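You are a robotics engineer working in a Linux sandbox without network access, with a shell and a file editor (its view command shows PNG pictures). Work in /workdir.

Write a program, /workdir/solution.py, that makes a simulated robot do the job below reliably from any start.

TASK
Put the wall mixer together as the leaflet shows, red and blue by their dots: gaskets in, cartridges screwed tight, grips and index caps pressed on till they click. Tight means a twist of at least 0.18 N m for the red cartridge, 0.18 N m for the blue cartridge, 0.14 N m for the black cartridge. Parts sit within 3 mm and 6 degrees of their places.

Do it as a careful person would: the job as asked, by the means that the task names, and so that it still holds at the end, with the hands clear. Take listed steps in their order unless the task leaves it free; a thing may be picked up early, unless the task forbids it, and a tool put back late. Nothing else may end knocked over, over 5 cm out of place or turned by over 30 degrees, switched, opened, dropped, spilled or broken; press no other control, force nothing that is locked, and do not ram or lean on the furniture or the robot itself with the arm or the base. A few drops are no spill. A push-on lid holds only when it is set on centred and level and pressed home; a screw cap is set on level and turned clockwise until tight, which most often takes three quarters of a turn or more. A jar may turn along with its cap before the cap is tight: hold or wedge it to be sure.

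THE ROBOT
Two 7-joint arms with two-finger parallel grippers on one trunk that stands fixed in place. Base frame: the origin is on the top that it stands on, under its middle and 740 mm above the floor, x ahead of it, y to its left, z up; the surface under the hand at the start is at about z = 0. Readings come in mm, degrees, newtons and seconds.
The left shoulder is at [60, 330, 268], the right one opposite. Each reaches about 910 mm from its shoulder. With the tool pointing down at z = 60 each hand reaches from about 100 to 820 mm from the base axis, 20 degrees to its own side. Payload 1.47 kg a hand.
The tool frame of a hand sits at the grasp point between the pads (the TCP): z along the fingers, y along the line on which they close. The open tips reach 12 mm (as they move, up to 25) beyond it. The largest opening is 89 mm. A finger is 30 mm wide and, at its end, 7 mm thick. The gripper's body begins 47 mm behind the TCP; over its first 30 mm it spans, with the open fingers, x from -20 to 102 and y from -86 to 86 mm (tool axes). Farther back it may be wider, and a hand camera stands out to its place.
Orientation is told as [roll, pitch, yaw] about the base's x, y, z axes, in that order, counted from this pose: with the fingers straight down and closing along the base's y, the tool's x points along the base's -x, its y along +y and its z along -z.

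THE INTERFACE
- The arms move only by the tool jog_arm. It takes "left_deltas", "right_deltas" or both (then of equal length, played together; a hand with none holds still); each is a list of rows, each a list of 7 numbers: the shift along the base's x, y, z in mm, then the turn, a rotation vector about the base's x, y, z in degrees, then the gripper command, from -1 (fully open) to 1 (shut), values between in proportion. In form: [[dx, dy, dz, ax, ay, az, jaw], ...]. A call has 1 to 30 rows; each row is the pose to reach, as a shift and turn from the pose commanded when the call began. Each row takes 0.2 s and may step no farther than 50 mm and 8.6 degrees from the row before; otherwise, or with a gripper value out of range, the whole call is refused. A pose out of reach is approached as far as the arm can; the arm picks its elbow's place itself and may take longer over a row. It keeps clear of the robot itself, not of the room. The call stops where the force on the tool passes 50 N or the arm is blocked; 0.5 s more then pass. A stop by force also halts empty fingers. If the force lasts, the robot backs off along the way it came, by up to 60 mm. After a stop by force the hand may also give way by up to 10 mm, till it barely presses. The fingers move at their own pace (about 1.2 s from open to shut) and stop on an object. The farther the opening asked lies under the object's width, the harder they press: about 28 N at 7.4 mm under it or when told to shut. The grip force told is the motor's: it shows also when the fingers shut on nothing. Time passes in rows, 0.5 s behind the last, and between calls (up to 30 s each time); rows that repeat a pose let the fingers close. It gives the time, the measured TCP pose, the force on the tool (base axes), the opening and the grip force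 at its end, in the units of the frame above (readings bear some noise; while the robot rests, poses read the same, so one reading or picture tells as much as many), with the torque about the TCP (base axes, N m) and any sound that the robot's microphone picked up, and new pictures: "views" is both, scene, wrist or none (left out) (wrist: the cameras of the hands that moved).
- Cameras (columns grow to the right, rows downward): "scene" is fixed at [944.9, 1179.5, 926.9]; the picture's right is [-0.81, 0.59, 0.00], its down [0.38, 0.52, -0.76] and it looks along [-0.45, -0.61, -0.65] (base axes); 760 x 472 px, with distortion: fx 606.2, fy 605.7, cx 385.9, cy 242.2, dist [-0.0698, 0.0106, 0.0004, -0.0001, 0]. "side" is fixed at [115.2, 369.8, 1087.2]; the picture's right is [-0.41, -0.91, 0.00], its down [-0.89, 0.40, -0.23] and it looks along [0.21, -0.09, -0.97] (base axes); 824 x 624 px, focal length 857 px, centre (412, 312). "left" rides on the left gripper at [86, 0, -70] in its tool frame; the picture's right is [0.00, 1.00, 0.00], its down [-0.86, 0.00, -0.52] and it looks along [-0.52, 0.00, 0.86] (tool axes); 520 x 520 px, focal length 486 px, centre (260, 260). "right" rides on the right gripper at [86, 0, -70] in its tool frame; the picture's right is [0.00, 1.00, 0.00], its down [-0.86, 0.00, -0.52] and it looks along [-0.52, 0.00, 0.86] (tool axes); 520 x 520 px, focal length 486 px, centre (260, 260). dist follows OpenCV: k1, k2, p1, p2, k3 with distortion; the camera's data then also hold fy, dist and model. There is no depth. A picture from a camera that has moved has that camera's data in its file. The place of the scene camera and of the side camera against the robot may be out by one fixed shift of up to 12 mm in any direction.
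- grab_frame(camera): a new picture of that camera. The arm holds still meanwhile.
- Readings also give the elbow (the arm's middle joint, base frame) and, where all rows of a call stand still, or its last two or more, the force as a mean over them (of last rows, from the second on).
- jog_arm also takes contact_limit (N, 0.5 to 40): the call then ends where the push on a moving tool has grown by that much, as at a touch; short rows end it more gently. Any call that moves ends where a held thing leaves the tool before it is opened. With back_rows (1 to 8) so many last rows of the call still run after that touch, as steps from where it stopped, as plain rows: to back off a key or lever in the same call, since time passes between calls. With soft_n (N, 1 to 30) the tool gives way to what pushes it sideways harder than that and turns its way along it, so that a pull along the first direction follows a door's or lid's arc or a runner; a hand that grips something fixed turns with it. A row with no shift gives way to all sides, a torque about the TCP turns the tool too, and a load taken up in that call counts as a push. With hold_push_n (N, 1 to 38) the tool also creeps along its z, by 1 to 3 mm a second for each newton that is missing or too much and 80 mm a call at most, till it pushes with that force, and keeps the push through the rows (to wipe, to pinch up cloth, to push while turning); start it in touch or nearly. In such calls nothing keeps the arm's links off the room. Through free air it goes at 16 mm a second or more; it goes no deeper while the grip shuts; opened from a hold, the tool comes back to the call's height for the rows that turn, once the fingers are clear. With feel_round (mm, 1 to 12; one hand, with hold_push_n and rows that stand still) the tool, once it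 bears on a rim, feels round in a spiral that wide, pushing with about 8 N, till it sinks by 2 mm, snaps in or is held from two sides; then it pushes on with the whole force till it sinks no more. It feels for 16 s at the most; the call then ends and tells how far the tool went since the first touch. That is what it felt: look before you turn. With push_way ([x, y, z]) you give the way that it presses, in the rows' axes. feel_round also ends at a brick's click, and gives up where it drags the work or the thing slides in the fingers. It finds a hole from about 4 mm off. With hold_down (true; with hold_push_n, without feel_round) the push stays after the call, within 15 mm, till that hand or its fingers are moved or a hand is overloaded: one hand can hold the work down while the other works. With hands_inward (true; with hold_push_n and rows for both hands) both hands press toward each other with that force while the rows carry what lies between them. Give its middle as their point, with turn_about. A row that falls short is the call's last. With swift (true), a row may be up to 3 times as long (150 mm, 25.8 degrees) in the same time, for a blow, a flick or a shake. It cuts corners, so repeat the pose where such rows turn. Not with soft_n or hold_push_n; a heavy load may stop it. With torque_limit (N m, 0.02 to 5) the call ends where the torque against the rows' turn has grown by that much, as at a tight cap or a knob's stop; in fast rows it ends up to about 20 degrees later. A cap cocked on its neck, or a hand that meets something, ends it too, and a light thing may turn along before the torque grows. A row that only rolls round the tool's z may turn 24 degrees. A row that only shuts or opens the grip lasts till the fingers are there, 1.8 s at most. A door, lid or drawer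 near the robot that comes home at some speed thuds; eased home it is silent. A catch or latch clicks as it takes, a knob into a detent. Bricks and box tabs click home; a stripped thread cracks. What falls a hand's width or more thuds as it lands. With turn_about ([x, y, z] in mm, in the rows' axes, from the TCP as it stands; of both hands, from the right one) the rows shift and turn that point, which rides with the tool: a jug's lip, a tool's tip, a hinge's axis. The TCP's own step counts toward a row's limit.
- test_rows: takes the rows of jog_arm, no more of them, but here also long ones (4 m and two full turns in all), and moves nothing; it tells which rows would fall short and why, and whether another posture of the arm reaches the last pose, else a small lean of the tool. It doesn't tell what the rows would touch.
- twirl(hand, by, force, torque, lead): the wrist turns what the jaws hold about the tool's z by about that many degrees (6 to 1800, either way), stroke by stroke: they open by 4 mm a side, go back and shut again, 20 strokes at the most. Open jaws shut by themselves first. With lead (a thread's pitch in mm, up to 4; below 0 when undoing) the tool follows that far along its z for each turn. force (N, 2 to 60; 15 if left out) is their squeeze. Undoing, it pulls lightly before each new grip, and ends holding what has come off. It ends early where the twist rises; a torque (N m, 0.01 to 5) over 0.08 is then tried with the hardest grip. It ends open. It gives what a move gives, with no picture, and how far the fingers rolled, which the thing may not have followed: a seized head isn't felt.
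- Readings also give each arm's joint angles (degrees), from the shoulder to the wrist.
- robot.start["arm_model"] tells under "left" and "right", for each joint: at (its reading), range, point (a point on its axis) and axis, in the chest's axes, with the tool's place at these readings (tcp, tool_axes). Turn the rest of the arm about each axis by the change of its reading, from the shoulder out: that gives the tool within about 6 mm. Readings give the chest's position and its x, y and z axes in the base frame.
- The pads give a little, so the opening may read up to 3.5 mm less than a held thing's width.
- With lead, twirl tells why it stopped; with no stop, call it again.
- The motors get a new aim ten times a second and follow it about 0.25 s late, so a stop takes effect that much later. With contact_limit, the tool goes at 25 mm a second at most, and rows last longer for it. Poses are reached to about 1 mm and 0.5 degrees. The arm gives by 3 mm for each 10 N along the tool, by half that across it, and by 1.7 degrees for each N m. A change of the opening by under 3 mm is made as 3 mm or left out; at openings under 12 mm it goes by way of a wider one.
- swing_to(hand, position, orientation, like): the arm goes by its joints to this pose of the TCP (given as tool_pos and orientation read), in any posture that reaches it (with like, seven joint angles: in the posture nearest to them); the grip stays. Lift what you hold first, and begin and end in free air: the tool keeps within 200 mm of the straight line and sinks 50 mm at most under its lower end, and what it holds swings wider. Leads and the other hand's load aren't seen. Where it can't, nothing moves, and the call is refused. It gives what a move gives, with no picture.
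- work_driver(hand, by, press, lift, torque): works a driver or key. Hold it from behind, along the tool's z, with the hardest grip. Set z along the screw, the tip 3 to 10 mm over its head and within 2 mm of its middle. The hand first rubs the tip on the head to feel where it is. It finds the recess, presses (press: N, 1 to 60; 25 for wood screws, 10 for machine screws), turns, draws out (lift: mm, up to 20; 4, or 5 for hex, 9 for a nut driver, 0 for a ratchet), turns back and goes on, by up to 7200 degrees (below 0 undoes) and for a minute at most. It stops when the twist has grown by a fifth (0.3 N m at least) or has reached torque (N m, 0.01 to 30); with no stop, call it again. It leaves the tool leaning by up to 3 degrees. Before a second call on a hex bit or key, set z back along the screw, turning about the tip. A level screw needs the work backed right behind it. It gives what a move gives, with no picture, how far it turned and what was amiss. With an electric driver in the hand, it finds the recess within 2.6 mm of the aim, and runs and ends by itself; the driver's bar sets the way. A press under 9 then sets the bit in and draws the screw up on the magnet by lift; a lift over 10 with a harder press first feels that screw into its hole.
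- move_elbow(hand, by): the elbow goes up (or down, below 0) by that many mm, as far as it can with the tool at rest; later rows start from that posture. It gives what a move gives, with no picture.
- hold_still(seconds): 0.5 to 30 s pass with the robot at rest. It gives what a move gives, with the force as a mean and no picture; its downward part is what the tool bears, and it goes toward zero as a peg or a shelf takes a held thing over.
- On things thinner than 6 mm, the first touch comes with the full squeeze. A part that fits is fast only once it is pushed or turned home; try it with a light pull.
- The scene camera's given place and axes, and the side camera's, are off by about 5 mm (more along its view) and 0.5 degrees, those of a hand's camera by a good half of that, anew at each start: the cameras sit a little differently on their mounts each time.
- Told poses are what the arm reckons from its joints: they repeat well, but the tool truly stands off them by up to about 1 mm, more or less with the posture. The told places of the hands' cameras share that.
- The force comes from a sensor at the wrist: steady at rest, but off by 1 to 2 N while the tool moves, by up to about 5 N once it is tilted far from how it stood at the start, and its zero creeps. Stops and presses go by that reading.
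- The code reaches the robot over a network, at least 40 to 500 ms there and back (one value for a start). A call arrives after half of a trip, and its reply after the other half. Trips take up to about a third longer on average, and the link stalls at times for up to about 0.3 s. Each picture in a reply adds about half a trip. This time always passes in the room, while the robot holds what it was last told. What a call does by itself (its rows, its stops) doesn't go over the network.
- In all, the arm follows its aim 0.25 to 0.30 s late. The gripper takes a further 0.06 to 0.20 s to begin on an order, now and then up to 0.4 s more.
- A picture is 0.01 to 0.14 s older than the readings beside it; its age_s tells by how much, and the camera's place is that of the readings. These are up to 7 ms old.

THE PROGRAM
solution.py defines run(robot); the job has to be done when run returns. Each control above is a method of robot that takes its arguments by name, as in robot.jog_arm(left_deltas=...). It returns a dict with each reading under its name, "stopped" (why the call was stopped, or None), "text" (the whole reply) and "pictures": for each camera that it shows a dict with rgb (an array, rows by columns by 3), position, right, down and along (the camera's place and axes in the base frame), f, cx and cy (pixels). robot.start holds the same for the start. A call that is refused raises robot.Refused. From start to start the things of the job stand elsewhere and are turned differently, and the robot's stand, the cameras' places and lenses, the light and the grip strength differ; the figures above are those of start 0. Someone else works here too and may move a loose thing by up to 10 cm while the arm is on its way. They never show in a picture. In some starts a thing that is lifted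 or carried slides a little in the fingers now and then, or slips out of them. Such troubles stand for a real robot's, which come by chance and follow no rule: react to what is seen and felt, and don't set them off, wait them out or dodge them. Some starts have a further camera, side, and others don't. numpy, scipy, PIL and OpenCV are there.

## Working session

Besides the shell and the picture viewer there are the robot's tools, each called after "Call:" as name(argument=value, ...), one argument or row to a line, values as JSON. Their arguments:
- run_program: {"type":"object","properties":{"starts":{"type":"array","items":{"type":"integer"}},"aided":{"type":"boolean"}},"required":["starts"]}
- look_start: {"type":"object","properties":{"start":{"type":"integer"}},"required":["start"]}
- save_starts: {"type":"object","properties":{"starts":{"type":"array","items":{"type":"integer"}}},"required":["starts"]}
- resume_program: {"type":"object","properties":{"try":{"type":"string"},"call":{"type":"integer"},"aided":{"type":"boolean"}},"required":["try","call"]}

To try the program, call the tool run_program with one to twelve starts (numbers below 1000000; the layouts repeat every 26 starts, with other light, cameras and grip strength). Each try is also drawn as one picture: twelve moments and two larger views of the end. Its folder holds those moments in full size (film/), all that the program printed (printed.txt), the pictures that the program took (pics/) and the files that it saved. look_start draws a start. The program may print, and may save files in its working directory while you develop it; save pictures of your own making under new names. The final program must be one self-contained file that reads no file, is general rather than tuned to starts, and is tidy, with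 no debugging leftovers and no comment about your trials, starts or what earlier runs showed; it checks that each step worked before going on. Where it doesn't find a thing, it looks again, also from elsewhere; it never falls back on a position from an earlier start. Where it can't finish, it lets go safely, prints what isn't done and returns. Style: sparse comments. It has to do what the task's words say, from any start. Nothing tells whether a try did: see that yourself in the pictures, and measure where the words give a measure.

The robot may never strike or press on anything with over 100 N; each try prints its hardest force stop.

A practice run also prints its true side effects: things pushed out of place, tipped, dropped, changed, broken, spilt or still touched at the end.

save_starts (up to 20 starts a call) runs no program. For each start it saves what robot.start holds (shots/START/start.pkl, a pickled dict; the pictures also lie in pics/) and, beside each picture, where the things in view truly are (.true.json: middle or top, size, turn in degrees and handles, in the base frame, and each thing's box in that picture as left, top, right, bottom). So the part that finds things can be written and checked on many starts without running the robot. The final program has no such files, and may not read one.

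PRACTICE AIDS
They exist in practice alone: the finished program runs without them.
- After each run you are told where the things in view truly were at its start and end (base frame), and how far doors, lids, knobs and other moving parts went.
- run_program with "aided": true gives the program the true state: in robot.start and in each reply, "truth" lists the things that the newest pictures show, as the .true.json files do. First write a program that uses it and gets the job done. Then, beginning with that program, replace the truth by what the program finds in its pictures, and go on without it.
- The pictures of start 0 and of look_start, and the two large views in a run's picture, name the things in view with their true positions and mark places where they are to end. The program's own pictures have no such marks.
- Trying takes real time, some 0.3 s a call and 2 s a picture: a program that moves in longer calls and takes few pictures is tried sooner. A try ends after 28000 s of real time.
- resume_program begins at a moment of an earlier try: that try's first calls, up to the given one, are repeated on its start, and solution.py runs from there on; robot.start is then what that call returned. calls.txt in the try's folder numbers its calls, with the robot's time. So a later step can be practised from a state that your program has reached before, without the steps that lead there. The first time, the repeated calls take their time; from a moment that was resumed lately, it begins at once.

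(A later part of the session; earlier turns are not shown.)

```bash
cd /workdir && cat src/f_mixer.py src/f_parts.py
```

```text
# The mixer

PLATE_TOP = 15.0
DOTS = np.array([[-78, -43.5, PLATE_TOP], [78, -43.5, PLATE_TOP]])
SCREWS = grid([-128, 128], [-51.5, 51.5], [PLATE_TOP])
SEAT_X = {"red": -78.0, "black": 0.0, "blue": 78.0}


class Place:
    """Where a thing stands on the table."""

    def __init__(self, x, y, yaw):
        self.p, self.yaw, self.R = np.array([x, y, 0.0]), yaw, turn(Z, yaw)

    def at(self, points):
        return np.asarray(points, float) @ self.R.T + self.p

    def covers(self, point, half):
        return bool((np.abs((point - self.p) @ self.R)[:2] < half).all())


class Mixer(Place):
    """The mixer's plate: x runs from the red dot to the blue one, and the spout points along -y."""

    def seat(self, colour, z):
        return self.at([SEAT_X[colour], 8.5, z])

    def solids(self):
        boxes = [([0, 0, 7.5], [278, 125, 15]), ([0, 8.5, 51], [212, 52, 74]), ([0, -26, 72], [26, 164, 48])]
        return [box(self.at(c), self.R, size, 2) for c, size in boxes] + [
            cylinder(self.seat(colour, 0), Z, r, h, 2) for colour in SEAT_X for r, h in ((17, 96), (33, 32))]


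def find_mixer(picture):
    """The plate by its red and blue dot, or None."""
    dots = [picture.spots(paint, 16, PLATE_TOP) for paint in (RED, BLUE)]
    white = picture.classes[..., BRIGHT]
    front = grid([-115, -100, -56, -40, 40, 56, 100, 115], [-56, -45, -34], [PLATE_TOP])
    beyond = grid([-110, -80, -50, 50, 80, 110], [-85], [PLATE_TOP])
    best, found = 0.45, None
    for red, blue in itertools.product(*dots):
        if abs(norm(blue - red) - 156) < 9:
            yaw = heading(blue - red)
            mixer = Mixer(*((red + blue) / 2 - turn(Z, yaw) @ DOTS.mean(0))[:2], yaw)
            score = picture.read(white, mixer.at(front), 0.5).mean() - picture.read(white, mixer.at(beyond), 0.3).mean()
            if score > best:
                best, found = score, mixer
    return found



def find_mark(picture, guess, radius, reach):
    """The pixel of a dot or screw on the plate near the guessed place, or None."""
    spokes, light = ring(24), picture.tone[..., 2]
    places = guess + grid(*[np.arange(-reach, reach + 0.1, 0.7)] * 2, [0])
    step = (picture.read(light, places[:, None] + (radius + 1.6) * spokes, -9)
            - picture.read(light, places[:, None] + (radius - 1.2) * spokes, 9))
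    score = np.percentile(step, 15, axis=1) + 0.2 * step.mean(1)
    if score.max() < 0.15:
        return None
    place = places[np.argmax(score)]
    for _ in range(3):
        pixels, _, strength = picture.edges(place + radius * spokes, np.cross(Z, spokes), 2.5)
        off = ((picture.on_level(pixels, guess[2]) - place) * spokes).sum(1) - radius
        terms = np.c_[spokes[:, :2], np.ones(len(spokes))]
        fit = least_squares(lambda x: (terms @ x - off) * (strength > 0), np.zeros(3), loss="cauchy", f_scale=0.15)
        place = place + at_height(fit.x, 0)
    good = np.mean((np.abs(fit.fun) < 0.35) & (strength > 0)) > 0.8 and abs(fit.x[2]) < 0.6
    return picture.project(place) if good else None


def calibrate(pictures, mixer, free=1):
    """Refines the hand camera's mount, and the mixer's place if free, on the dots and screws."""
    marks = [(point, 8.9) for point in DOTS] + [(point, 3.9) for point in SCREWS]
    start, x = np.r_[mixer.p[:2], mixer.yaw], np.zeros(9)
    for reach in (8, 2.1):
        mixer = Mixer(*(start + free * x[6:]))
        seen = [(picture, point, find_mark(picture, mixer.at(point), radius, reach))
                for picture in [p.remount(x[:6]).without() for p in pictures] for point, radius in marks]
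        seen = [s for s in seen if s[2] is not None]

        def misses(x):
            moved = Mixer(*(start + free * x[6:]))
            errors = [picture.remount(x[:6]).project(moved.at(point)) - pixel for picture, point, pixel in seen]
            return np.r_[np.ravel(errors) / 0.4, x / [3, 3, 4, 0.5, 0.5, 0.5, 50, 50, 20]]

        fit = least_squares(misses, x, loss="soft_l1")
        x = fit.x
    return x[:6], Mixer(*(start + free * x[6:])), len(seen)


# Parts

CHROME, GLOSS, PAINT = (BRIGHT, PLAIN), (BLACK, DARK), None
# Outlines from the foot up: height, radius and the surface that leads there. A surface that mirrors
# looks different where it shows the ceiling and where it shows the table.
OUTLINES = {
    "gasket": [(0, 12.5, FIBRE), (0, 15.8, FIBRE), (4, 15.8, FIBRE), (4, 12.5, FIBRE), (0, 12.5, FIBRE)],
    "cartridge": [(0, 0, BRASS), (0, 6.8, BRASS), (2, 8.8, BRASS), (14, 8.8, BRASS), (14, 15, BRASS), (16, 15, BRASS),
                  (27.2, 13.6, BRASS), (27.2, 8.9, BRASS), (39, 8.9, PAINT), (40, 8, PAINT), (40, 3.9, PAINT),
                  (51.8, 3.8, BRASS), (52, 0, BRASS)],
    "sleeve": [(0, 0, HOLLOW), (0, 18, HOLLOW), (0, 20.4, CHROME), (29, 19.6, CHROME), (31, 9.8, CHROME), (31, 0, DARK)],
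    "grip": [(0, 0, DARK), (0, 4, DARK), (0, 22.5, CHROME), (6, 22.5, TINT), (22, 21.9, CHROME), (24, 6.1, CHROME),
             (30, 6.1, BRIGHT), (30, 0, BRIGHT)],
    "diverter grip": [(0, 0, GLOSS), (0, 17, GLOSS), (26.5, 16.5, GLOSS), (28, 0, GLOSS)],
    "cap": [(0, 0, PAINT), (0, 10.5, PAINT), (8, 10.5, PAINT), (10, 9, PAINT), (10.5, 0, PAINT)],
}
PAINTS = {"red": RED, "blue": BLUE, "black": BLACK, "": PLAIN}
# Height and radius of the hole that tells the two ends of a part apart.
BORES = {"sleeve": (31, 9.8), "diverter grip": (0, 4), "cap": (0, 6.5)}
LYING = turn(Z, np.arange(0, 360, 20)) @ turn(Y, 100) @ Z
RESTING = np.vstack([Z, -Z, ring(18)])
TUMBLED = np.vstack([RESTING] + [turn(Z, np.arange(0, 360, step)) @ turn(Y, 90 + side * slope) @ Z
                                 for slope, step in ((22, 24), (45, 30), (68, 60)) for side in (-1, 1)])
Sighting = collections.namedtuple("Sighting", "score centre axis")


class Part:
    """A round part: its look, and where its centre and axis are thought to be."""

    def __init__(self, form, colour=""):
        self.form, self.colour, self.name = form, colour, f"{colour} {form}".strip()
        heights, self.radii = np.array([row[:2] for row in OUTLINES[form]], float).T
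        self.length, self.radius = heights.max(), self.radii.max()
        self.heights = heights - self.length / 2 + 0.01 * np.arange(len(heights))
        self.surfaces = np.array([np.broadcast_to(PAINTS[colour] if row[2] is PAINT else row[2], 2)
                                  for row in OUTLINES[form][1:]])
        self.surface = {"gasket": FIBRE, "cartridge": BRASS, "sleeve": BRIGHT, "grip": BRIGHT}.get(form, PAINTS[colour])
        self.centre, self.axis, self.redness, self.fitted = None, Z, 0.0, False

    def foot(self):
        return self.centre - self.axis * self.length / 2

    def solids(self):
        pieces = [(0, 14, 9), (14, 28, 15), (28, 52, 9)] if self.form == "cartridge" else [(0, self.length, self.radius)]
        return [cylinder(self.foot() + low * self.axis, self.axis, r, high - low, 1.5) for low, high, r in pieces]

    def depth_below(self, axis):
        """How far the part reaches below its centre."""
        return np.max(self.radii * norm(axis[:2]) - self.heights * axis[2])

    def shows(self, picture, centre):
        return picture.read(picture.shown, centre + self.radius * ring(12)).mean() > 0.55

    def cast(self, centre, axis, eye, targets):
        """The surfaces that the eye sees along its rays through the targets, and how far behind these they lie."""
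        frame, h, r = frame_along(axis), self.heights[:, None], self.radii[:, None]
        o, d = (targets - centre) @ frame, unit(targets - eye) @ frame
        rise = np.diff(h, axis=0)
        slope = np.diff(r, axis=0) / rise
        ro, rd = r[:-1] + slope * (o[:, 2] - h[:-1]), slope * d[:, 2]
        a, b, c = [(i[:, :2] * j[:, :2]).sum(1) - k for i, j, k in ((d, d, rd * rd), (o, d, ro * rd), (o, o, ro * ro))]
        with np.errstate(invalid="ignore", divide="ignore"):
            t = (np.multiply.outer([-1, 1], np.sqrt(b * b - a * c)) - b) / a
            t = np.where(np.abs((o[:, 2] + t * d[:, 2] - h[:-1]) / rise - 0.5) <= 0.5, t, 999).min(0)
        piece, depth = t.argmin(0), t.min(0)
        normal = unit(np.c_[unit((o + depth[:, None] * d)[:, :2]), -slope[piece]])
        downward = (d - 2 * normal * (d * normal).sum(1, keepdims=True)) @ frame[2] < 0.1
        return np.where(depth < 999, self.surfaces[piece, 1 * downward], PLAIN), depth

    def outline(self, centre, axis, picture):
        """Points on the edges that show, with their tangents and the surfaces at their two sides."""
        eye = picture.p
        spokes, side = ring(48) @ frame_along(axis).T, unit(np.cross(axis, centre - eye))
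        points = [centre + h * axis + r * spokes[::1 if r > 9.5 else 2] for h, r in zip(self.heights, self.radii) if r]
        tangents = [np.cross(axis, rim - centre) for rim in points]
        for i in np.flatnonzero(np.diff(self.heights) > 5):
            h = np.arange(self.heights[i] + 1.5, self.heights[i + 1] - 1, 1.5)[:, None]
            r = np.interp(h, self.heights[i:i + 2], self.radii[i:i + 2])
            points += [centre + h * axis + r * side, centre + h * axis - r * side]
            tangents.append(np.tile(axis, (2 * len(h), 1)))
        points, tangents = np.vstack(points), unit(np.vstack(tangents))
        across = np.cross(unit(points - eye), tangents)
        (first, a), (second, b) = [self.cast(centre, axis, eye, points + s * unit(across)) for s in (-0.15, 0.15)]
        keep = ((first != second) | picture.cluttered & (np.abs(a - b) > 99)) & (np.minimum(a, b) > -3) & (norm(across) > 0.3)
        return points[keep], tangents[keep], None if picture.cluttered else (first[keep], second[keep])

    def match(self, picture, guess, axes, reach, level=None):
        """The best Sighting near the guess with one of these axes, resting on the level if one is given."""
        view = frame_along(unit(guess - picture.p))
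        half = int(np.hypot(self.heights, self.radii).max()) + 6

        def plane(n):
            return guess + grid(*[np.arange(-n, n + 1)] * 2, [0]).reshape(2 * n + 1, -1, 3) @ view.T

        shown, classes, rgb = [np.float32(picture.read(image, plane(half + reach))) for image in (picture.shown, picture.classes, picture.rgb)]
        field = edge_field(np.log(rgb + 4), 0.06) * cv2.erode(shown, np.ones((3, 3)))[..., None]

        def share(image, template, least):
            size = norm(np.atleast_3d(template))
            seen = np.maximum(cv2.matchTemplate(shown, size, cv2.TM_CCORR), least * size.sum() + 1e-3)
            return np.clip(cv2.matchTemplate(image, template, cv2.TM_CCORR) / seen, 0.01, 1)

        best = Sighting(0.0, guess, axes[0])
        for axis in axes:
            labels, depth = [a.reshape(2 * half + 1, -1) for a in self.cast(guess, axis, picture.p, plane(half).reshape(-1, 3))]
            masks = {label: np.float32(labels == label) for label in np.unique(labels) if label != PLAIN}
            if picture.cluttered:
                score = share(field, edge_field(np.dstack([depth < 999, labels > 0, *masks.values()]), 0.5), 0.7)
            else:
                away = cv2.distanceTransform(np.uint8(labels == PLAIN), cv2.DIST_L2, 3)
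                score = share(classes[..., PLAIN], np.float32((away > 1) & (away < 5)), 0.5)
            for label, mask in masks.items():
                score = score * share(classes[..., label], mask, 0.6) ** min(1, mask.sum() / 150, 1 - picture.cluttered / 2)
            i, j = np.unravel_index(np.argmax(score), score.shape)
            if score[i, j] > best.score:
                centre = guess + view @ [i - reach, j - reach, 0]
                if level is not None:
                    centre = picture.on_level(picture.project(centre), level + self.depth_below(axis))
                best = Sighting(float(score[i, j]), centre, axis)
        return best

    def fit(self, pictures, pose_of, spread):
        """Fits the edges of the part, posed by pose_of(x); the score is the share of them that is found."""
        x = np.zeros(len(spread))
        for reach in (3, 2, 1.2, 1.2):
            centre, axis = pose_of(x)
            found = []
            for picture in pictures:
                points, tangents, sides = self.outline(centre, axis, picture)
                scale, shown = picture.scale(centre), picture.read(picture.shown, points) > 0
                pixels, normals, merit = picture.edges(points, tangents, max(1.5, reach * scale), sides)
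                found.append((picture, points[shown] - centre, pixels[shown], normals[shown] / scale, merit[shown]))
            weight = ramp(np.concatenate([f[4] for f in found]), 0.03, 0.2)

            def misses(x):
                moved, leaning = pose_of(x)
                R = Rotation.from_rotvec(np.cross(axis, leaning)).as_matrix()
                return np.concatenate([((picture.project(moved + points @ R.T) - pixels) * normals).sum(1)
                                       for picture, points, pixels, normals, _ in found])

            x = least_squares(lambda x: np.r_[weight * misses(x), 0.3 * x / spread], x, loss="cauchy", f_scale=reach / 4).x
        agree = (np.abs(misses(x)) < max(0.6, 1.1 / scale)) & (weight > 0.3)
        return Sighting(float(agree.sum() / max(len(weight), 20)), *pose_of(x))

    def fit_resting(self, pictures, sighting, level):
        """Fits the part as it stands or lies on this level."""
        lying = abs(sighting.axis[2]) < 0.999

        def pose_of(x):
            axis = sighting.axis
            if lying:
                axis = turn(Z, x[2]) @ turn(unit(np.cross(Z, axis)), x[3]) @ axis
            return at_height(sighting.centre[:2] + x[:2], level + self.depth_below(axis)), axis

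        return self.fit(pictures, pose_of, np.array([20, 20, 40, 10][:4 if lying else 2]))

    def fit_freely(self, pictures, sighting):
        frame = frame_along(sighting.axis)
        return self.fit(pictures, lambda x: (sighting.centre + x[:3], unit(frame @ [x[3], x[4], 57])), np.array([20, 20, 4, 15, 15]))

    def bore_evidence(self, pictures, centre, axis):
        """Above zero where the bore shows at the end that this axis puts it, below zero where it is missing."""
        height, radius = BORES[self.form]
        middle, spokes = centre + (height - self.length / 2) * axis, ring(32) @ frame_along(axis).T
        points, total = middle + radius * spokes, 0.0
        for picture in pictures:
            facing = unit(middle - centre) @ unit(picture.p - middle)
            if facing > 0.25 and picture.read(picture.shown, points).mean() > 0.8:
                u, v = unit(picture.project(points + np.cross(axis, spokes)) - picture.project(points)).T
                shifts = grid(*[np.arange(-2, 2.1, 0.4)] * 2, [0]) @ picture.R.T
                field = picture.read(edge_field(np.log(picture.rgb + 4), 0.1 / picture.scale(middle)), points + shifts[:, None])
                total += facing * ((field * np.c_[v * v - u * u, -2 * u * v]).sum(2).mean(1).max() - 0.58)
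        return total

    def right_end_up(self, pictures, centre, axis):
        if self.form in BORES:
            return max((axis, -axis), key=lambda way: self.bore_evidence(pictures, centre, way))
        return -axis if self.form == "gasket" and axis[2] < 0 else axis

    def make_out(self, pictures, guess):
        """The best Sighting in any pose near the guess, from several close pictures."""
        def likeness(sighting):
            usual = self.form != "cap" or not 0.2 < abs(sighting.axis[2]) < 0.98
            return (1 if usual else 0.8) * np.mean([self.match(picture, sighting.centre, [sighting.axis], 2).score for picture in pictures])

        def crossing(axis):
            matches = [self.match(picture, guess, [axis], 16) for picture in pictures]
            planes = [(m.score * frame_along(unit(m.centre - p.p))[:, :2].T, m.centre) for m, p in zip(matches, pictures)]
            planes.append((0.03 * Z[None], guess))
            centre = np.linalg.lstsq(np.vstack([n for n, _ in planes]), np.concatenate([n @ p for n, p in planes]), None)[0]
            return Sighting(sum(m.score for m in matches), centre, axis)

        tries = [crossing(axis) for axis in TUMBLED]
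        tries = tries[:2] + sorted(sorted(tries[2:], key=lambda s: s.score)[-24:], key=likeness)[-5:]
        fits = [self.fit_freely(pictures, self.fit_freely(pictures, s)) for s in tries]
        return max((s._replace(score=s.score * likeness(s)) for s in fits), key=lambda s: s.score)

    def settle(self, pictures, sighting, level):
        """Refines the sighting, if it fits a part that rests on this level."""
        axis = np.sign(sighting.axis[2]) * Z if norm(sighting.axis[:2]) * self.radius < 1.9 else sighting.axis
        if sighting.centre[2] - self.depth_below(axis) < level + 3.5:
            return self.fit_resting(pictures, sighting._replace(axis=axis), level)
        return sighting

    def band_redness(self, picture):
        """Above zero where the grip's band shows red, below zero where it shows blue."""
        points = self.foot() + 3 * self.axis + self.radius * ring(36) @ frame_along(self.axis).T
        classes = picture.read(picture.classes, points[self.cast(self.centre, self.axis, picture.p, points)[0] == TINT])
        return float(np.sum(classes[:, RED] - classes[:, BLUE]))

    def spots(self, picture, surface=None):
        return picture.spots(surface, 1.85 * self.radius, min(15, self.length / 2), 0.1)

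    def sightings(self, pictures, block):
        """Where the pictures show such a part, standing or lying."""
        found = []
        for picture in pictures:
            tries = [(spot, axes, 14, 0.0) for spot in self.spots(picture, self.surface)
                     for axes in ([Z], LYING)[:1 + (self.form == "cartridge")]]
            holders = {"gasket": PEGS, "cartridge": HOLES}.get(self.form, ()) if block else ()
            tries += [(block.at(p) + self.length / 2 * Z, [Z], 5, p[2]) for p in holders]
            for guess, axes, reach, level in tries:
                if not self.shows(picture, guess) or (block and not level and block.covers(guess, [85, 49])):
                    continue
                first = self.match(picture, guess, axes, reach, level)
                if first.score > 0.2 and all(norm(first.centre - s.centre) > 5 or first.axis @ s.axis < 0.9 for s in found):
                    views = [p for p in pictures if p is picture or self.shows(p, first.centre)]
                    fitted = self.fit_resting(views, first, level)
                    looks = np.mean([self.match(p, fitted.centre, [fitted.axis], 2).score for p in views])
                    found.append(fitted._replace(score=looks * fitted.score))
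        return found
```

```bash
cd /workdir && cat src/f_things.py src/g_look.py src/h_table.py
```

```text
# The leaflet and the block

SLOPE = turn(X, 60.5)
HOLES, PEGS = grid([-60, 0, 60], [29], [6]), grid([-35, 35], [-26], [18])


def border(half_x, half_y):
    along = np.linspace(-0.9, 0.9, 8)
    return np.vstack([grid(half_x * along, [-half_y, half_y], [0]), grid([-half_x, half_x], half_y * along, [0])])


def fit_flat(pictures, surface, pattern, guesses, steps):
    """Places a thing so that the surface shows at the inner points of pattern(step) and not at the outer ones."""
    poses = guesses
    for step in steps:
        inner, outer = [points @ turn(Z, poses[:, 2]).transpose(0, 2, 1) + (poses * [1, 1, 0])[:, None] for points in pattern(step)]
        scores = sum(picture.read(picture.classes[..., surface], inner, 0.4).mean(1) - 0.4
                     - picture.read(picture.classes[..., surface], outer).mean(1) for picture in pictures)
        best = poses[np.argmax(scores)]
        poses = best + grid(*[np.linspace(-1, 1, 7)] * 3) * step * [1, 1, 70 / norm(pattern(0)[1][:, :2]).max()]
    return Place(*best) if scores.max() > 0.12 else None


def find_leaflet(pictures, mixer):
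    def pattern(step):
        inner = np.vstack([border(210 - step, 152 - step), border(120, 90)])
        return [points @ SLOPE.T + [0, -21, 132] for points in (inner, border(210 + step, 152 + step))]

    around = grid(np.arange(-240, 241, 30), np.arange(150, 421, 30), np.arange(-40, 41, 8))
    guesses = np.c_[mixer.at(around)[:, :2], mixer.yaw + around[:, 2]]
    return fit_flat(pictures, BRIGHT, pattern, guesses, (30, 15, 6, 3))


def leaflet_solids(place):
    return [box(place.at([0, -21, 132]), place.R @ SLOPE, [420, 304, 6], 12),
            box(place.at([0, 45, 90]), place.R, [420, 100, 180], 12), box(place.p, place.R, [420, 193, 8], 4)]


def find_block(pictures):
    def pattern(step):
        holes = (HOLES + 15 * Z)[:, None]
        inner = [border(89 - step, 24 - step) + [0, 29, 21], border(89 - step, 22 - step) + [0, -31, 6],
                 *(holes + (10 + step) * ring(10))]
        outer = [border(93 + step, 57 + step) + 10 * Z, *(holes + max(10 - step, 2) * ring(10))]
        return np.vstack(inner), np.vstack(outer)

    spots = np.vstack([picture.spots(WOOD, 110, 15, 0.12)[:2] for picture in pictures]) * [1, 1, 0]
    guesses = (spots[:, None] + grid(*[[-20, -10, 0, 10, 20]] * 2, np.arange(0, 360, 10))).reshape(-1, 3)
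    return fit_flat(pictures, WOOD, pattern, guesses, (8, 6, 3, 1.5, 1.5)) if len(spots) else None


def block_solids(place):
    return [box(place.at([0, 0, 3]), place.R, [180, 108, 6], 1.5), box(place.at([0, 29, 10.5]), place.R, [180, 50, 21], 1.5),
            *(cylinder(place.at(peg * [1, 1, 0]), Z, 14, 22, 1) for peg in PEGS)]

# Looking round

class Eyes:
    """Aims the hand cameras and keeps what is known of their mounts."""

    def __init__(self, rig):
        self.rig, self.mount = rig, {hand: np.zeros(6) for hand in HANDS}
        p, R = rig.pose(HANDS[0])
        place, axes = Picture(rig.now["pictures"][HANDS[0]]).told
        self.place, self.along = (place - p) @ R, axes[:, 2] @ R

    def snap(self, camera):
        data = self.rig.robot.grab_frame(camera=camera)["pictures"][camera]
        return picture_of(self.rig, camera, data, self.mount.get(camera, np.zeros(6)))

    def in_sight(self, stance, point, skip):
        line = np.linspace(point, stance.p + stance.R @ self.place, 14)[2:-4]
        (centres,), radii, link = self.rig.arms[stance.hand].balls(stance.q[None], BODY_BALLS)
        columns = [np.c_[b[:, :3] + arm.shoulder, b[:, 3]] for arm in self.rig.arms.values() for b in LINK_BALLS[:2]]
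        balls = np.vstack([np.c_[centres, radii][link < 6], *columns])
        return (ball_gap(line[None], np.full(len(line), 15), balls[None, :, :3], balls[:, 3])[0] > 0
                and self.rig.space.distance(line, skip).min() > 0)

    def look(self, hands, point, distance, tilt=0, yaw=None, skip=()):
        """Takes a picture of the point from about this distance, tilt and side."""
        rig = self.rig
        options = grid(np.arange(0, 360, 20), [-30, -15, 0, 15, 31, 45, 60], distance * np.array([1, 1.3]))
        R = pointing(options[:, 0], options[:, 1])
        P = point - R @ self.place - R @ self.along * options[:, 2:]
        cost = 0.5 * np.abs(options[:, 1] - tilt) + 40 * (options[:, 2] / distance - 1)
        if yaw is not None:
            cost = cost + 0.5 * np.abs(wrap(options[:, 0] - yaw))
        for hand in hands:
            stances = (s for s in rig.postures(hand, P, R, cost, padded(rig.shape(hand), 12)) if self.in_sight(s, point, skip))
            if rig.go_first(stances):
                return self.snap(hand)
        return None


SEARCH = sorted(grid(np.arange(-625, 626, 250), [-330, -110, 110, 380]), key=norm)
SPOTS = grid(np.arange(-450, 451, 30), np.arange(-300, 241, 30), [0])


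class Table:
    """What is known of the things on the table."""

    def __init__(self, rig, parts):
        self.rig, self.eyes, self.parts = rig, Eyes(rig), parts
        self.hands, self.calibrated, self.bare = HANDS, set(), 0
        self.mixer = self.block = None

    def explore(self):
        """Finds the mixer and the leaflet from high above, then calibrates the camera and finds the parts."""
        rig = self.rig
        scene = picture_of(rig, "scene", rig.now["pictures"]["scene"]).without()
        rim, middle = scene.table_points(), scene.on_level(scene.middle, 0)
        rig.fence_in(rim)
        for hand in HANDS:
            rig.jog(hand, at_height(rig.aim[hand][0], 420))
        rig.space.floor = 280
        self.share_out(middle, [middle + 350 * Z])
        for point in middle + np.vstack([30 * X, -170 * ring(6), 340 * ring(8)]):
            picture = self.eyes.look(self.hands[:1], point, 520, 31)
            self.mixer = picture and find_mixer(picture.without())
            if self.mixer:
                break
        else:
            raise Failed("the mixer is nowhere to be seen")
        rig.fence_in(rim, self.mixer)
        rig.space.solids["mixer"] = self.mixer.solids()
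        self.share_out(self.mixer.p, self.mixer.at(grid([-450, -225, 0, 225, 450], [-200, 100], [350])))
        pictures = self.sweep([[-330, -130], [-330, 110], [-110, 170], [110, 170], [310, 110], [310, -130], [100, -150], [-100, -150]])
        leaflet = find_leaflet(self.cleared(pictures), self.mixer)
        if not leaflet:
            raise Failed("the leaflet's stand is not found, so the arms cannot keep clear of it")
        rig.space.solids["leaflet"], rig.space.floor = leaflet_solids(leaflet), 70
        self.calibrate(self.hands[0])
        self.take_stock([picture.remount(self.eyes.mount[self.hands[0]]) for picture in pictures])
        known = np.array([self.mixer.p] + [part.centre for part in self.parts if part.centre is not None])
        spots = np.vstack([picture.spots(BLACK, 70, 24, 0.25) for picture in self.cleared(pictures)])
        rig.space.solids["clutter"] = [cylinder(at_height(p, 0), Z, 65, 50, 8) for p in spots if norm(known - p).min() > 130]
        rig.space.floor = 0

    def share_out(self, work, busy):
        """Makes the arm nearer to the work the main one and finds both a place to rest."""
        rig = self.rig
        self.hands = sorted(HANDS, key=lambda hand: norm(rig.arms[hand].shoulder - work))
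        rig.rest.clear()
        for hand in reversed(self.hands):
            rig.choose_rest(hand, np.vstack([busy, rig.arms[opposite(hand)].shoulder + 200 * Z]))

    def sweep(self, spots):
        pictures = [self.eyes.look(self.hands[:1], self.mixer.at([x, y, 0]), 520, 31) for x, y in spots]
        return [picture for picture in pictures if picture]

    def calibrate(self, hand):
        pictures = []
        while hand not in self.calibrated:
            before = len(pictures)
            for x, distance, yaw in ((-95, 210, 0), (-95, 210, 90), (0, 330, 90), (95, 210, 90), (95, 210, 180), (0, 330, 270)):
                picture = self.eyes.look([hand], self.mixer.at([x, -20, PLATE_TOP]), distance, 0,
                                         self.mixer.yaw + yaw + 7 * before, ["mixer"])
                pictures += [picture] if picture else []
            mount, mixer, marks = calibrate(pictures, self.mixer, not self.calibrated)
            if marks >= 8:
                self.eyes.mount[hand], self.mixer = mount, mixer
                self.rig.space.solids["mixer"] = mixer.solids()
                self.calibrated.add(hand)
            elif before or not pictures:
                raise Failed("too few of the plate's marks show to calibrate the camera")

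    def cleared(self, pictures, showing=None):
        """The pictures without the known things, save those to be left showing: else the block and the loose parts."""
        showing = showing or ["block", "clutter"] + [part for part in self.parts if not part.fitted]
        return [picture.without(self.rig.space.but(showing)) for picture in pictures]

    def singled_out(self, picture, part, also=()):
        """The picture without the things that may hide the part or be mistaken for it."""
        solids = self.rig.space.but([part, "mixer", "block", "leaflet", "clutter", "feet"]) + self.mixer.solids()[1:]
        dots = [cylinder(dot, Z, 10, 0, 0) for dot in self.mixer.at(DOTS) if part.form == "cap"]
        return picture.without([*solids, *dots, *also], cluttered=True)

    def take_stock(self, pictures):
        solids = self.rig.space.solids
        self.block = find_block(self.cleared(pictures)) or self.block
        solids["block"] = block_solids(self.block) if self.block else []
        around = self.mixer.at(SPOTS)[:, None] + np.vstack([20 * ring(4), 55 * ring(10)])
        for picture in self.cleared(pictures):
            self.bare = np.maximum(self.bare, picture.read(picture.table(), around))
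        return self.notice(pictures)

    def notice(self, pictures):
        """Brings the places of the loose parts up to date, and gives those that show."""
        pictures, seen = self.cleared(pictures), []
        kinds = {part.name: part for part in self.parts if not part.fitted}
        claims = [(sighting, name) for name, part in kinds.items() for sighting in part.sightings(pictures, self.block)]
        for sighting, name in sorted(claims, key=lambda claim: -claim[0].score):
            def doubt(part):
                if part.centre is None:
                    return 0.2
                way = norm(part.centre - sighting.centre)
                return 0.12 + way / 1000 + 0.25 * (way > 20 and not any(part.shows(p, part.centre) for p in pictures))

            part = min((p for p in self.parts if p.name == name and not p.fitted and p not in seen), key=doubt, default=None)
            if part and sighting.score > doubt(part) and all(norm(sighting.centre - p.centre) > p.radius + 8 for p in seen):
                stayed = part.centre is not None and norm(part.centre - sighting.centre) < 10
                self.put(part, sighting.centre, sighting.axis)
                part.redness = stayed * part.redness + sum(part.band_redness(p) for p in pictures)
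                seen.append(part)
        return seen

    def put(self, part, centre, axis=Z):
        part.centre, part.axis = centre, axis
        self.rig.space.solids[part] = part.solids()

    def level(self, point):
        """Height of what a part rests on at this point."""
        if self.block and self.block.covers(point, [90, 54]):
            return 21.0 if (point - self.block.p) @ self.block.R[:, 1] > 4 else 6.0
        return PLATE_TOP * self.mixer.covers(point, [139, 62.5])

    def strays(self, picture, part):
        """Places where something unknown looks like this part in any pose, the likeliest first."""
        rim = [box(self.mixer.at([139 * x, 62.5 * y, 7.5]), self.mixer.R, [278 * y * y, 125 * x * x, 15], 0) for x, y, _ in ring(4)]
        (bare,), view = self.cleared([picture], [part]), self.singled_out(picture, part, rim if part.form == "sleeve" else ())
        tries = [(spot, TUMBLED, 14, 0) for surface in (None, part.surface) for spot in part.spots(bare, surface)[:5]]
        tiles = [*self.mixer.at(grid([-120, -60, 0, 60, 120], [-38, 38], [0]))]
        tiles += [*self.block.at(grid([-60, 0, 60], [-28, 28], [0]))] if self.block else []
        tries += [(at_height(tile, self.level(tile) + 10), RESTING, 32, self.level(tile)) for tile in tiles
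                  if np.abs(view.project(tile) - view.middle).max() < 270]
        self.found = found = sorted((part.match(view, *attempt) for attempt in tries), key=lambda s: -s.score)
        return [s.centre for s in found if s.score > 0.24][:4]

    def examine(self, part, point):
        """Looks closely from several sides, and tells whether the part is at this point."""
        def views(point, yaws, tilt):
            hands = sorted(self.hands, key=lambda hand: norm(self.rig.arms[hand].shoulder - point) > 750)
            self.calibrate(hands[0])
            pictures = [self.eyes.look(hands[:1], point, 200, tilt, yaw, [part, "block"]) for yaw in yaws]
            return [view for view in (self.singled_out(p, part) for p in pictures if p) if part.shows(view, point)]

        pictures = views(point, self.mixer.yaw + np.array([90, 210, 330]), 0)
        sighting = pictures and part.make_out(pictures, point)
        print("   EXAMINE", part.name, point.round(), sighting)
        if not pictures or sighting.score < 0.22:
            return False
        if part.form in BORES and abs(sighting.axis[2]) < 0.8:
            pictures += views(sighting.centre, heading(sighting.axis) + np.array([0, 180]), -15)
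        sighting = sighting._replace(axis=part.right_end_up(pictures, sighting.centre, sighting.axis))
        self.put(part, *part.settle(pictures, sighting, self.level(sighting.centre))[1:])
        part.redness = sum(part.band_redness(picture) for picture in pictures)
        return True

    def seek(self, part, near=None):
        """Looks for a part that is not where it was: first near that place, then all over the table."""
        self.rig.space.solids.pop(part, None)
        part.centre, tried = None, []
        looks = [(at_height(near, 10), 380, 15, yaw) for yaw in (None, 0, 120, 240)] if near is not None else []
        looks += [(self.mixer.at([x, 0, 0]), 330, 0, self.mixer.yaw + yaw) for x in (-90, 90) for yaw in (90, 270)]
        looks += [(self.mixer.at([x, y, 0]), 460, 20, self.mixer.yaw + 90) for x, y in SEARCH]
        for point, distance, tilt, yaw in looks:
            picture = self.eyes.look(self.hands, point, distance, tilt, yaw, ["mixer", "block"])
            for spot in self.strays(picture, part) if picture else ():
                if all(norm(spot - other) > 15 for other in tried):
                    tried.append(spot)
                    if self.examine(part, spot):
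                        return
        raise Lost(f"the {part.name} is nowhere to be seen")

    def free_spots(self, part):
        """Bare places on the table where the main hand can take a part from above, the handiest first."""
        rig = self.rig
        spots = self.mixer.at(SPOTS)
        reach = norm((spots - rig.arms[self.hands[0]].shoulder)[:, :2])
        room = np.minimum(rig.space.gaps(spots + 90 * Z, 0, [part]), rig.space.distance(spots + 5 * Z, [part]))
        bare = self.bare.mean(1)
        cost = np.abs(reach - 400) / 10 + norm(spots - self.mixer.p) / 30 - room / 2
        chosen = []
        for i in np.argsort(cost):
            if room[i] > 55 and bare[i] > 0.9 and 250 < reach[i] < 620 and all(norm(spots[i] - p) > 80 for p in chosen):
                chosen.append(spots[i])
        return np.array(chosen[:8]).reshape(-1, 3)
```

```bash
cd /workdir && cat src/i_handle.py src/j_job.py; cat dev/hook.py
```

```text
# Taking and setting down

# For a standing part: the height that is pinched, the least height of the fingertips, and the width there.
PINCH = {"gasket": (2, -2, 31.4), "cartridge": (23, 17.5, 26), "sleeve": (20, 9, 40), "grip": (15, 6, 44),
         "diverter grip": (18, 7, 34), "cap": (6.5, 2, 21)}
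Grasps = collections.namedtuple("Grasps", "P R cost width opening")


def pinches(point, yaws, tilts, best_tilt, low, width, spare=13):
    """Tool poses that pinch the point with the fingertips no lower than low."""
    yaw, tilt, shift = grid(yaws, tilts, [-11, -7, -3.5, 0, 3.5, 7, 11]).T
    R = pointing(yaw, tilt)
    rise = R[:, 2, 0]
    depth = np.minimum((low + 15 * np.abs(rise) + shift * rise - point[2]) / R[:, 2, 2], 12)
    P = point - shift[:, None] * R[:, :, 0] - (tip(width) - depth)[:, None] * R[:, :, 2]
    cost = 2 * np.abs(shift) + 0.6 * np.abs(tilt - best_tilt(yaw)) - 2 * depth + 0.2 * np.maximum(-tilt, 0)
    return Grasps(P, R, np.where(depth > 2.5, cost, np.inf), width, width + spare)


def standing_grasps(part, tilts=(0,)):
    height, low, width = PINCH[part.form]
    foot = part.foot()
    return pinches(foot + height * Z, np.arange(0, 360, 15), tilts, np.zeros_like, foot[2] + low, width)


def leaning_grasps(part):
    return standing_grasps(part, np.arange(-50, 61, 10))


def side_grasps(part, lean=55):
    point = part.centre - 4 * part.axis * (part.form == "cartridge")
    bearing, level = heading(part.axis), part.centre[2] - part.depth_below(part.axis)
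    return pinches(point, [bearing, bearing + 180], np.arange(-60, 61, 5), lambda yaw: np.where(yaw == bearing, lean, -lean),
                   level + 2, PINCH[part.form][2], 15)


def end_grasps(part):
    level = part.centre[2] - part.depth_below(part.axis)
    return pinches(part.centre, heading(part.axis) + np.array([-90, 90]), np.arange(-30, 31, 10), np.zeros_like,
                   level + 2, part.length + 1)


class Handler:
    """Picks parts up, holds them and sets them down."""

    def __init__(self, table):
        self.table, self.rig, self.eyes = table, table.rig, table.eyes
        self.hand, self.part = table.hands[0], None
        self.centre = self.axis = None

    def put_downs(self, hand, part, centre, axis, tilt, opening):
        """Stances over free spots for a part held at this centre and axis in the tool frame."""
        spots = self.table.free_spots(part)
        rank, yaw = grid(np.arange(len(spots)), np.arange(0, 360, 30)).T
        R = pointing(yaw, tilt)
        places = spots[rank.astype(int)] + part.depth_below(pointing(0, tilt) @ axis) * Z
        inward = unit(self.rig.arms[self.table.hands[0]].shoulder - places) * [1, 1, 0]
        P = places - R @ centre
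        cost = 3 * rank - 20 * (R @ axis * inward).sum(1)
        return self.rig.postures(hand, P + 50 * Z, R, cost, hand_balls(opening), [part], [P, P - 60 * R[:, :, 2]], 24)

    def plans(self, part, reaches_seat):
        """Ways to take the part, the best first: a stance, the grasps it belongs to, and the tilt to set it down at."""
        def upright(stance):
            axis = part.axis @ stance.R
            return np.degrees(np.arctan2(axis[0], -axis[2]))

        def unturned(stance):
            return np.degrees(np.arcsin(stance.R[2, 0]))

        main, helper = self.table.hands
        if part.axis[2] > 0.9:
            ways = [(main, standing_grasps, None), (main, leaning_grasps, upright),
                    (helper, standing_grasps, None), (helper, leaning_grasps, upright)]
            ways = ways[::2] + ways[1::2] if part.form == "gasket" else ways
        else:
            ways = [(hand, *way) for hand in (main, helper) for way in (
                (side_grasps, upright), (lambda part: side_grasps(part, 0), unturned), (end_grasps, unturned))]
        for hand, method, tilt_of in ways:
            if not tilt_of and not reaches_seat(hand):
                continue
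            P, R, cost, _, opening = method(part)
            back, tried = R[:, :, 2], {}
            for stance in self.rig.postures(hand, P - 70 * back, R, cost, hand_balls(opening), [part], [P - 25 * back, P, P + 60 * Z]):
                tilt = tilt_of and tilt_of(stance)
                key = tilt_of and round(tilt)
                if tilt_of and key not in tried:
                    held = (part.centre - P[stance.index]) @ stance.R, part.axis @ stance.R
                    tried[key] = abs(tilt) < 72 and any(self.put_downs(hand, part, *held, tilt, opening))
                if tried.get(key, True) and self.eyes.in_sight(stance, part.centre, [part, "block"]):
                    yield stance, method, tilt

    def approach(self, part, reaches_seat):
        for stance, method, tilt in itertools.islice(self.plans(part, reaches_seat), 12):
            self.table.calibrate(stance.hand)
            if self.rig.go_first([stance]):
                self.hand = stance.hand
                return stance, method, tilt
        raise Lost(f"no hand can get at the {part.name}")

    def fetch(self, choose, reaches_seat):
        """Ends with the chosen part hanging upright in a hand; first moves or stands it up if need be."""
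        for _ in range(12):
            part = choose()
            if part.centre is None:
                self.table.seek(part)
                continue
            stance, method, tilt = self.approach(part, reaches_seat)
            planned = method(part)
            self.rig.jaws(self.hand, planned.opening)
            centre, axis = part.centre, part.axis
            if part not in self.table.notice([self.eyes.snap(self.hand)]):
                self.table.seek(part)
            elif norm(part.centre - centre) < 4 and part.axis @ axis > 0.98 and choose() is part:
                grasps = method(part)
                self.take(part, grasps.P[stance.index], grasps.R[stance.index], grasps.width)
                if tilt is None:
                    return part
                self.set_down(tilt)
        raise Failed("the part could not be taken")

    def take(self, part, p, R, width):
        rig, hand = self.rig, self.hand
        rig.jog(hand, p - 38 * R[:, 2], R)
        rig.jog(hand, p, step=4, contact_limit=5)
        if norm(rig.pose(hand)[0] - p) > 3:
            raise Failed(f"the fingers met something on the way to the {part.name}")
        if part.form == "gasket":
            self.pinch_lightly(width)
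        else:
            rig.jaws(hand, width - 10)
            if abs(rig.width(hand) - width) > 5 or rig.squeeze(hand) < 8:
                raise Failed(f"the fingers missed the {part.name}")
        here, R = rig.pose(hand)
        self.part, self.centre, self.axis = part, (part.centre - here) @ R * [1, 0, 1], part.axis @ R
        rig.load[hand] = beads(*(self.centre + np.outer([-1, 1], self.axis) * max(part.length / 2 - part.radius, 4)), part.radius, 3)
        del rig.space.solids[part]
        rig.jog(hand, p + 16 * Z, step=4)
        rig.jog(hand, p + 60 * Z, step=15)
        self.check_hold()

    def pinch_lightly(self, width):
        """Feels for the opening that just holds a gasket; it does not stay in a firm grip."""
        rig, hand, asked = self.rig, self.hand, width + 0.3
        for _ in range(25):
            rig.jaws(hand, asked)
            if 0.35 < rig.squeeze(hand) < 1.6:
                return
            asked += 0.2 if rig.squeeze(hand) > 1 else -0.2
            rig.jaws(hand, width + 5)
        raise Failed("the fingers missed the gasket")

    def check_hold(self):
        """Looks how the part sits in the fingers."""
        picture, (p, R) = self.eyes.snap(self.hand).without(), self.rig.pose(self.hand)

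        def pose_of(x):
            return p + R @ (self.centre + [x[0], x[3], x[1]]), R @ turn(Y, x[2]) @ self.axis

        match = self.part.match(picture, p + R @ self.centre, [R @ self.axis], 8)
        fitted = self.part.fit([picture], pose_of, np.array([3, 3, 5, 0.5]))
        print("   HOLD %.2f %.2f" % (match.score, fitted.score), self.centre.round(1), ((match.centre - p) @ R - self.centre).round(1),
              ((fitted.centre - p) @ R - self.centre).round(2), "%.1f" % np.degrees(np.cross(self.axis, fitted.axis @ R)[1]))
        if not self.gripping() or (self.part.form == "gasket" and fitted.score < 0.4):
            raise Failed(f"the {self.part.name} is not in the fingers")

    def gripping(self):
        return self.part.form == "gasket" or self.rig.squeeze(self.hand) > 5

    def let_go(self, spare=14):
        rig, hand = self.rig, self.hand
        p, R = rig.pose(hand)
        self.table.put(self.part, p + R @ self.centre, R @ self.axis)
        rig.load[hand], self.part = np.zeros((0, 4)), None
        rig.jaws(hand, rig.width(hand) + spare)

    def back_off(self, by=60):
        p, R = self.rig.aim[self.hand]
        self.rig.jog(self.hand, p - by * R[:, 2], step=20)

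    def set_down(self, tilt):
        rig, hand = self.rig, self.hand
        stance = rig.go_first(self.put_downs(hand, self.part, self.centre, self.axis, tilt, rig.width(hand) + 14))
        if not stance:
            raise Failed("there is no free spot in reach")
        rig.jog(hand, stance.p - 40 * Z, step=15)
        rig.jog(hand, stance.p - 56 * Z, step=1, contact_limit=3)
        self.let_go()
        self.back_off()


# Assembly

STEPS = [(form, colour) for form, colours in (
    ("gasket", ("red", "blue")), ("cartridge", SEAT_X), ("sleeve", SEAT_X), ("grip", ("red",)),
    ("diverter grip", ("black",)), ("grip", ("blue",)), ("cap", ("red", "blue"))) for colour in colours]
# Height of each part's foot where it meets what is on the seat, and where it is home.
LEVELS = {"gasket": (99, 96), "cartridge": (99, 86), "sleeve": (138, 88), "grip": (138, 126.5),
          "diverter grip": (137, 125.5), "cap": (157, 151)}


class Assembly(Handler):

    def seat_stances(self, hand, part, colour, centre, axis, opening):
        entry, home = LEVELS[part.form]
        R = pointing(np.arange(0, 360, 15), np.degrees(np.arctan2(axis[0], -axis[2])))
        P = self.table.mixer.seat(colour, part.length / 2) - R @ centre
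        skip = ["mixer", part] + [p for p in self.table.parts if p.fitted == colour]
        return self.rig.postures(hand, P + (entry + 35) * Z, R, np.zeros(len(R)), padded(hand_balls(opening), 4), skip, [P + home * Z])

    def foot_height(self):
        p, R = self.rig.pose(self.hand)
        return (p + R @ self.centre)[2] - self.part.length / 2

    def install(self, form, colour):
        rig, table = self.rig, self.table

        def choose():
            loose = [p for p in table.parts if p.form == form and p.colour in ("", colour) and not p.fitted]
            if form == "grip":
                return max(loose, key=lambda p: p.redness * (1 if colour == "red" else -1))
            return min(loose, key=lambda p: p.centre is None)

        def reaches_seat(hand):
            part, (_, low, width) = choose(), PINCH[form]
            return any(self.seat_stances(hand, part, colour, (tip(width) + low - part.length / 2) * Z, -Z, width + 14))

        part = self.fetch(choose, reaches_seat)
        hand, (entry, home) = self.hand, LEVELS[form]
        stance = rig.go_first(self.seat_stances(hand, part, colour, self.centre, self.axis, rig.width(hand) + 14))
        if not stance:
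            raise Failed("no way to the seat")
        self.check_hold()
        rig.jog(hand, stance.p - 29 * Z, step=10)
        rig.jog(hand, stance.p - (38 + entry - home) * Z, step=0.7 if form == "gasket" else 1.5, contact_limit=3)
        print("   FOOT %.1f" % self.foot_height())
        if form in ("grip", "diverter grip", "cap") or (form != "gasket" and self.foot_height() > {"cartridge": 94, "sleeve": 91}[form]):
            rig.jog(hand, rows=4, hold_push_n=16, feel_round=3)
            print("   FOOT %.1f" % self.foot_height())
        self.let_go()
        part.fitted = colour
        table.put(part, table.mixer.seat(colour, home + part.length / 2))
        if form == "cartridge":
            for _ in range(3):
                reply = rig.call("twirl", hand=hand, by=1800, force=15, torque=0.35, lead=1.8)
                rig.aim[hand] = rig.pose(hand)
                if reply["stopped"]:
                    break
        if form in ("grip", "diverter grip", "cap"):
            top = table.mixer.seat(colour, entry + part.length + tip(0))
            rig.jog(hand, at_height(rig.aim[hand][0], top[2] + 8), step=15)
            rig.jaws(hand, 0)
            rig.jog(hand, top - 20 * Z, step=1.5, contact_limit=3)
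            print("   TOP %.1f" % (rig.pose(hand)[0][2] - tip(0)))
            rig.jog(hand, rows=12, hold_push_n=38)
            print("   TOP %.1f" % (rig.pose(hand)[0][2] - tip(0)))
        self.back_off(70)
        self.inspect(part)

    def inspect(self, part):
        picture = self.eyes.snap(self.hand).without()
        match = part.match(picture, part.centre, [Z], 8)
        fitted = part.fit([picture], lambda x: (part.centre + x[:3], unit(Z + at_height(x[3:], 0) / 57)), np.array([2, 2, 2, 8, 8]))
        print("   SEATED %.2f %.2f" % (match.score, fitted.score), (match.centre - part.centre).round(1), (fitted.centre - part.centre).round(2), (fitted.axis[:2] * 57).round(1))

    def recover(self):
        rig, hand = self.rig, self.hand
        part = self.part
        if part and self.gripping():
            rig.jog(hand, rig.aim[hand][0] + 40 * Z, step=10)
            self.set_down(np.degrees(np.arctan2(self.axis[0], -self.axis[2])))
            return
        rig.load[hand], self.part = np.zeros((0, 4)), None
        rig.jaws(hand, max(rig.width(hand) + 10, 40))
        self.back_off(40)
        if part:
            part.centre = rig.pose(hand)[0]
            self.table.seek(part)


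def run(robot):
    parts = [Part(form, colour if form in ("cartridge", "diverter grip", "cap") else "") for form, colour in STEPS]
    table = Table(Rig(robot), parts)
    table.explore()
    assembly = Assembly(table)
    for form, colour in STEPS:
        for attempt in range(4):
            print("STEP", form, colour, attempt)
            try:
                assembly.install(form, colour)
                break
            except Failed as trouble:
                print("FAILED", trouble)
                try:
                    assembly.recover()
                except (Failed, Lost) as trouble:
                    print("RECOVER", trouble)
                    break
            except Lost as trouble:
                print("LOST", trouble)
                break


import pickle,time,sys,traceback
LOG={'n':0,'last':[],'sum':[]}
_picture_of=picture_of
def picture_of(rig,camera,data,mount=np.zeros(6)):
    d={k:v for k,v in data.items() if k!='rgb'}
    f=sys._getframe(1);names=[];held=None
    while f:
        names.append(f.f_code.co_name);me=f.f_locals.get('self')
        if isinstance(me,Handler) and me.part: held=(me.part.form,me.part.colour,me.centre,me.axis)
        if isinstance(me,Table): LOG['table']=me
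        f=f.f_back
    tag=[n for n in names if n not in('snap','look','<listcomp>')][0];m=LOG['table'].mixer
    pickle.dump({'pic':d,'png':cv2.imencode('.png',data['rgb'][...,::-1])[1],'camera':camera,'mount':mount,'tag':tag,'truth':LOG['last'],'held':held,'mixer':m and (*m.p[:2],m.yaw),'step':LOG.get('step'),'state':{k:v for k,v in rig.now.items() if k not in('pictures','truth','text')}},open(f"x_{LOG['n']:03d}.pkl",'wb'))
    info=''
    if held and LOG['last']:
        p,R=rig.pose(camera);c=p+R@held[2];t=min(LOG['last'],key=lambda t:norm(c-t['centre']))
        info=f"true {t['name']} off {((t['centre']-c)@R).round(1)} tilt {t['tilt']}"
    if tag=='inspect' and LOG['last']:
        col=LOG['step'].split()[-2];c=m.seat(col,0)
        info=' '.join(f"{t['name']} {(t['centre']-c).round(1)} t{t['tilt']};" for t in LOG['last'] if norm((t['centre']-c)[:2])<30)
    print('   pic',LOG['n'],tag,info);LOG['n']+=1
    return _picture_of(rig,camera,data,mount)
_notice=Table.notice
def notice(self,pictures):
    old={p:p.centre for p in self.parts};seen=_notice(self,pictures)
    print('   seen',[(p.name,np.round(p.centre).astype(int).tolist(),'new' if old[p] is None else round(float(norm(p.centre-old[p])),1))+((round(p.redness,1),) if p.form=='grip' else ())+((round(float(p.axis[2]),2),) if p.axis[2]<.99 else ()) for p in seen]);return seen
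Table.notice=notice
class Spy:
    def __init__(s,r): s.r=r;s.start=r.start;s.Refused=r.Refused;LOG['last']=r.start.get('truth',[])
    def __getattr__(s,name):
        f=getattr(s.r,name)
        def g(**k):
            LOG['calls']=LOG.get('calls',0)+1
            try: r=f(**k)
            except s.Refused as e: LOG['calls']-=1;print('   !! REFUSED',name,str(e)[:200],{a:np.round(b).tolist() for a,b in k.items() if a in('position','like')});raise
            if name=='grab_frame': LOG['last']=r.get('truth',[]);return r
            h=k.get('hand') or ('left' if 'left_deltas' in k else 'right')
            extra=[l[:200].replace('stopped: the force on the tool changed by as much as was asked','TOUCH').split('; the commanded')[0] for l in r['text'].split('\n') if not l.startswith(('left_','right_','chest','time_s','stops so far')) and 'joints allow' not in l]
            o={a:b for a,b in k.items() if a not in('hand','position','orientation','like') and 'deltas' not in a}
            dq=f" dq {np.abs(np.array(k['like'])-r[h+'_joint angles']).max():.0f}" if 'like' in k else ''
            LOG['t']=r['time_s']
            print(f"   #{LOG['calls']} {r['time_s']:.0f} {name[:5]} {h[0]}",r[h+'_tool_pos'],np.round(r[h+'_orientation']).astype(int).tolist(),*(('q',np.round(r[h+'_joint angles']).astype(int).tolist(),dq) if name!='jog_arm' else ()),'F',r[h+'_ft_force'],'w',r[h+'_grip_width'],r[h+'_gripper_force'],o or '',extra or '')
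            return r
        return g
_print=print
def print(*a,**k):
    t=' '.join(map(str,a))
    if t.startswith('STEP'): LOG['step']=t[5:]
    elif not t.startswith(' '): LOG['sum'].append(f"[{LOG.get('step')} #{LOG.get('calls',0)}] {t.strip()[:70]}")
    _print(*a,**k)
_run=run
def run(robot):
    try: _run(Spy(robot))
    except Exception: _print(traceback.format_exc());LOG['sum'].append('EXC '+traceback.format_exc()[-200:])
    _print(' '*2500);_print('SUMMARY t=%.0f cpu=%.0f'%(LOG.get('t',0),time.process_time()),' | '.join(LOG['sum'])[:1100])
```

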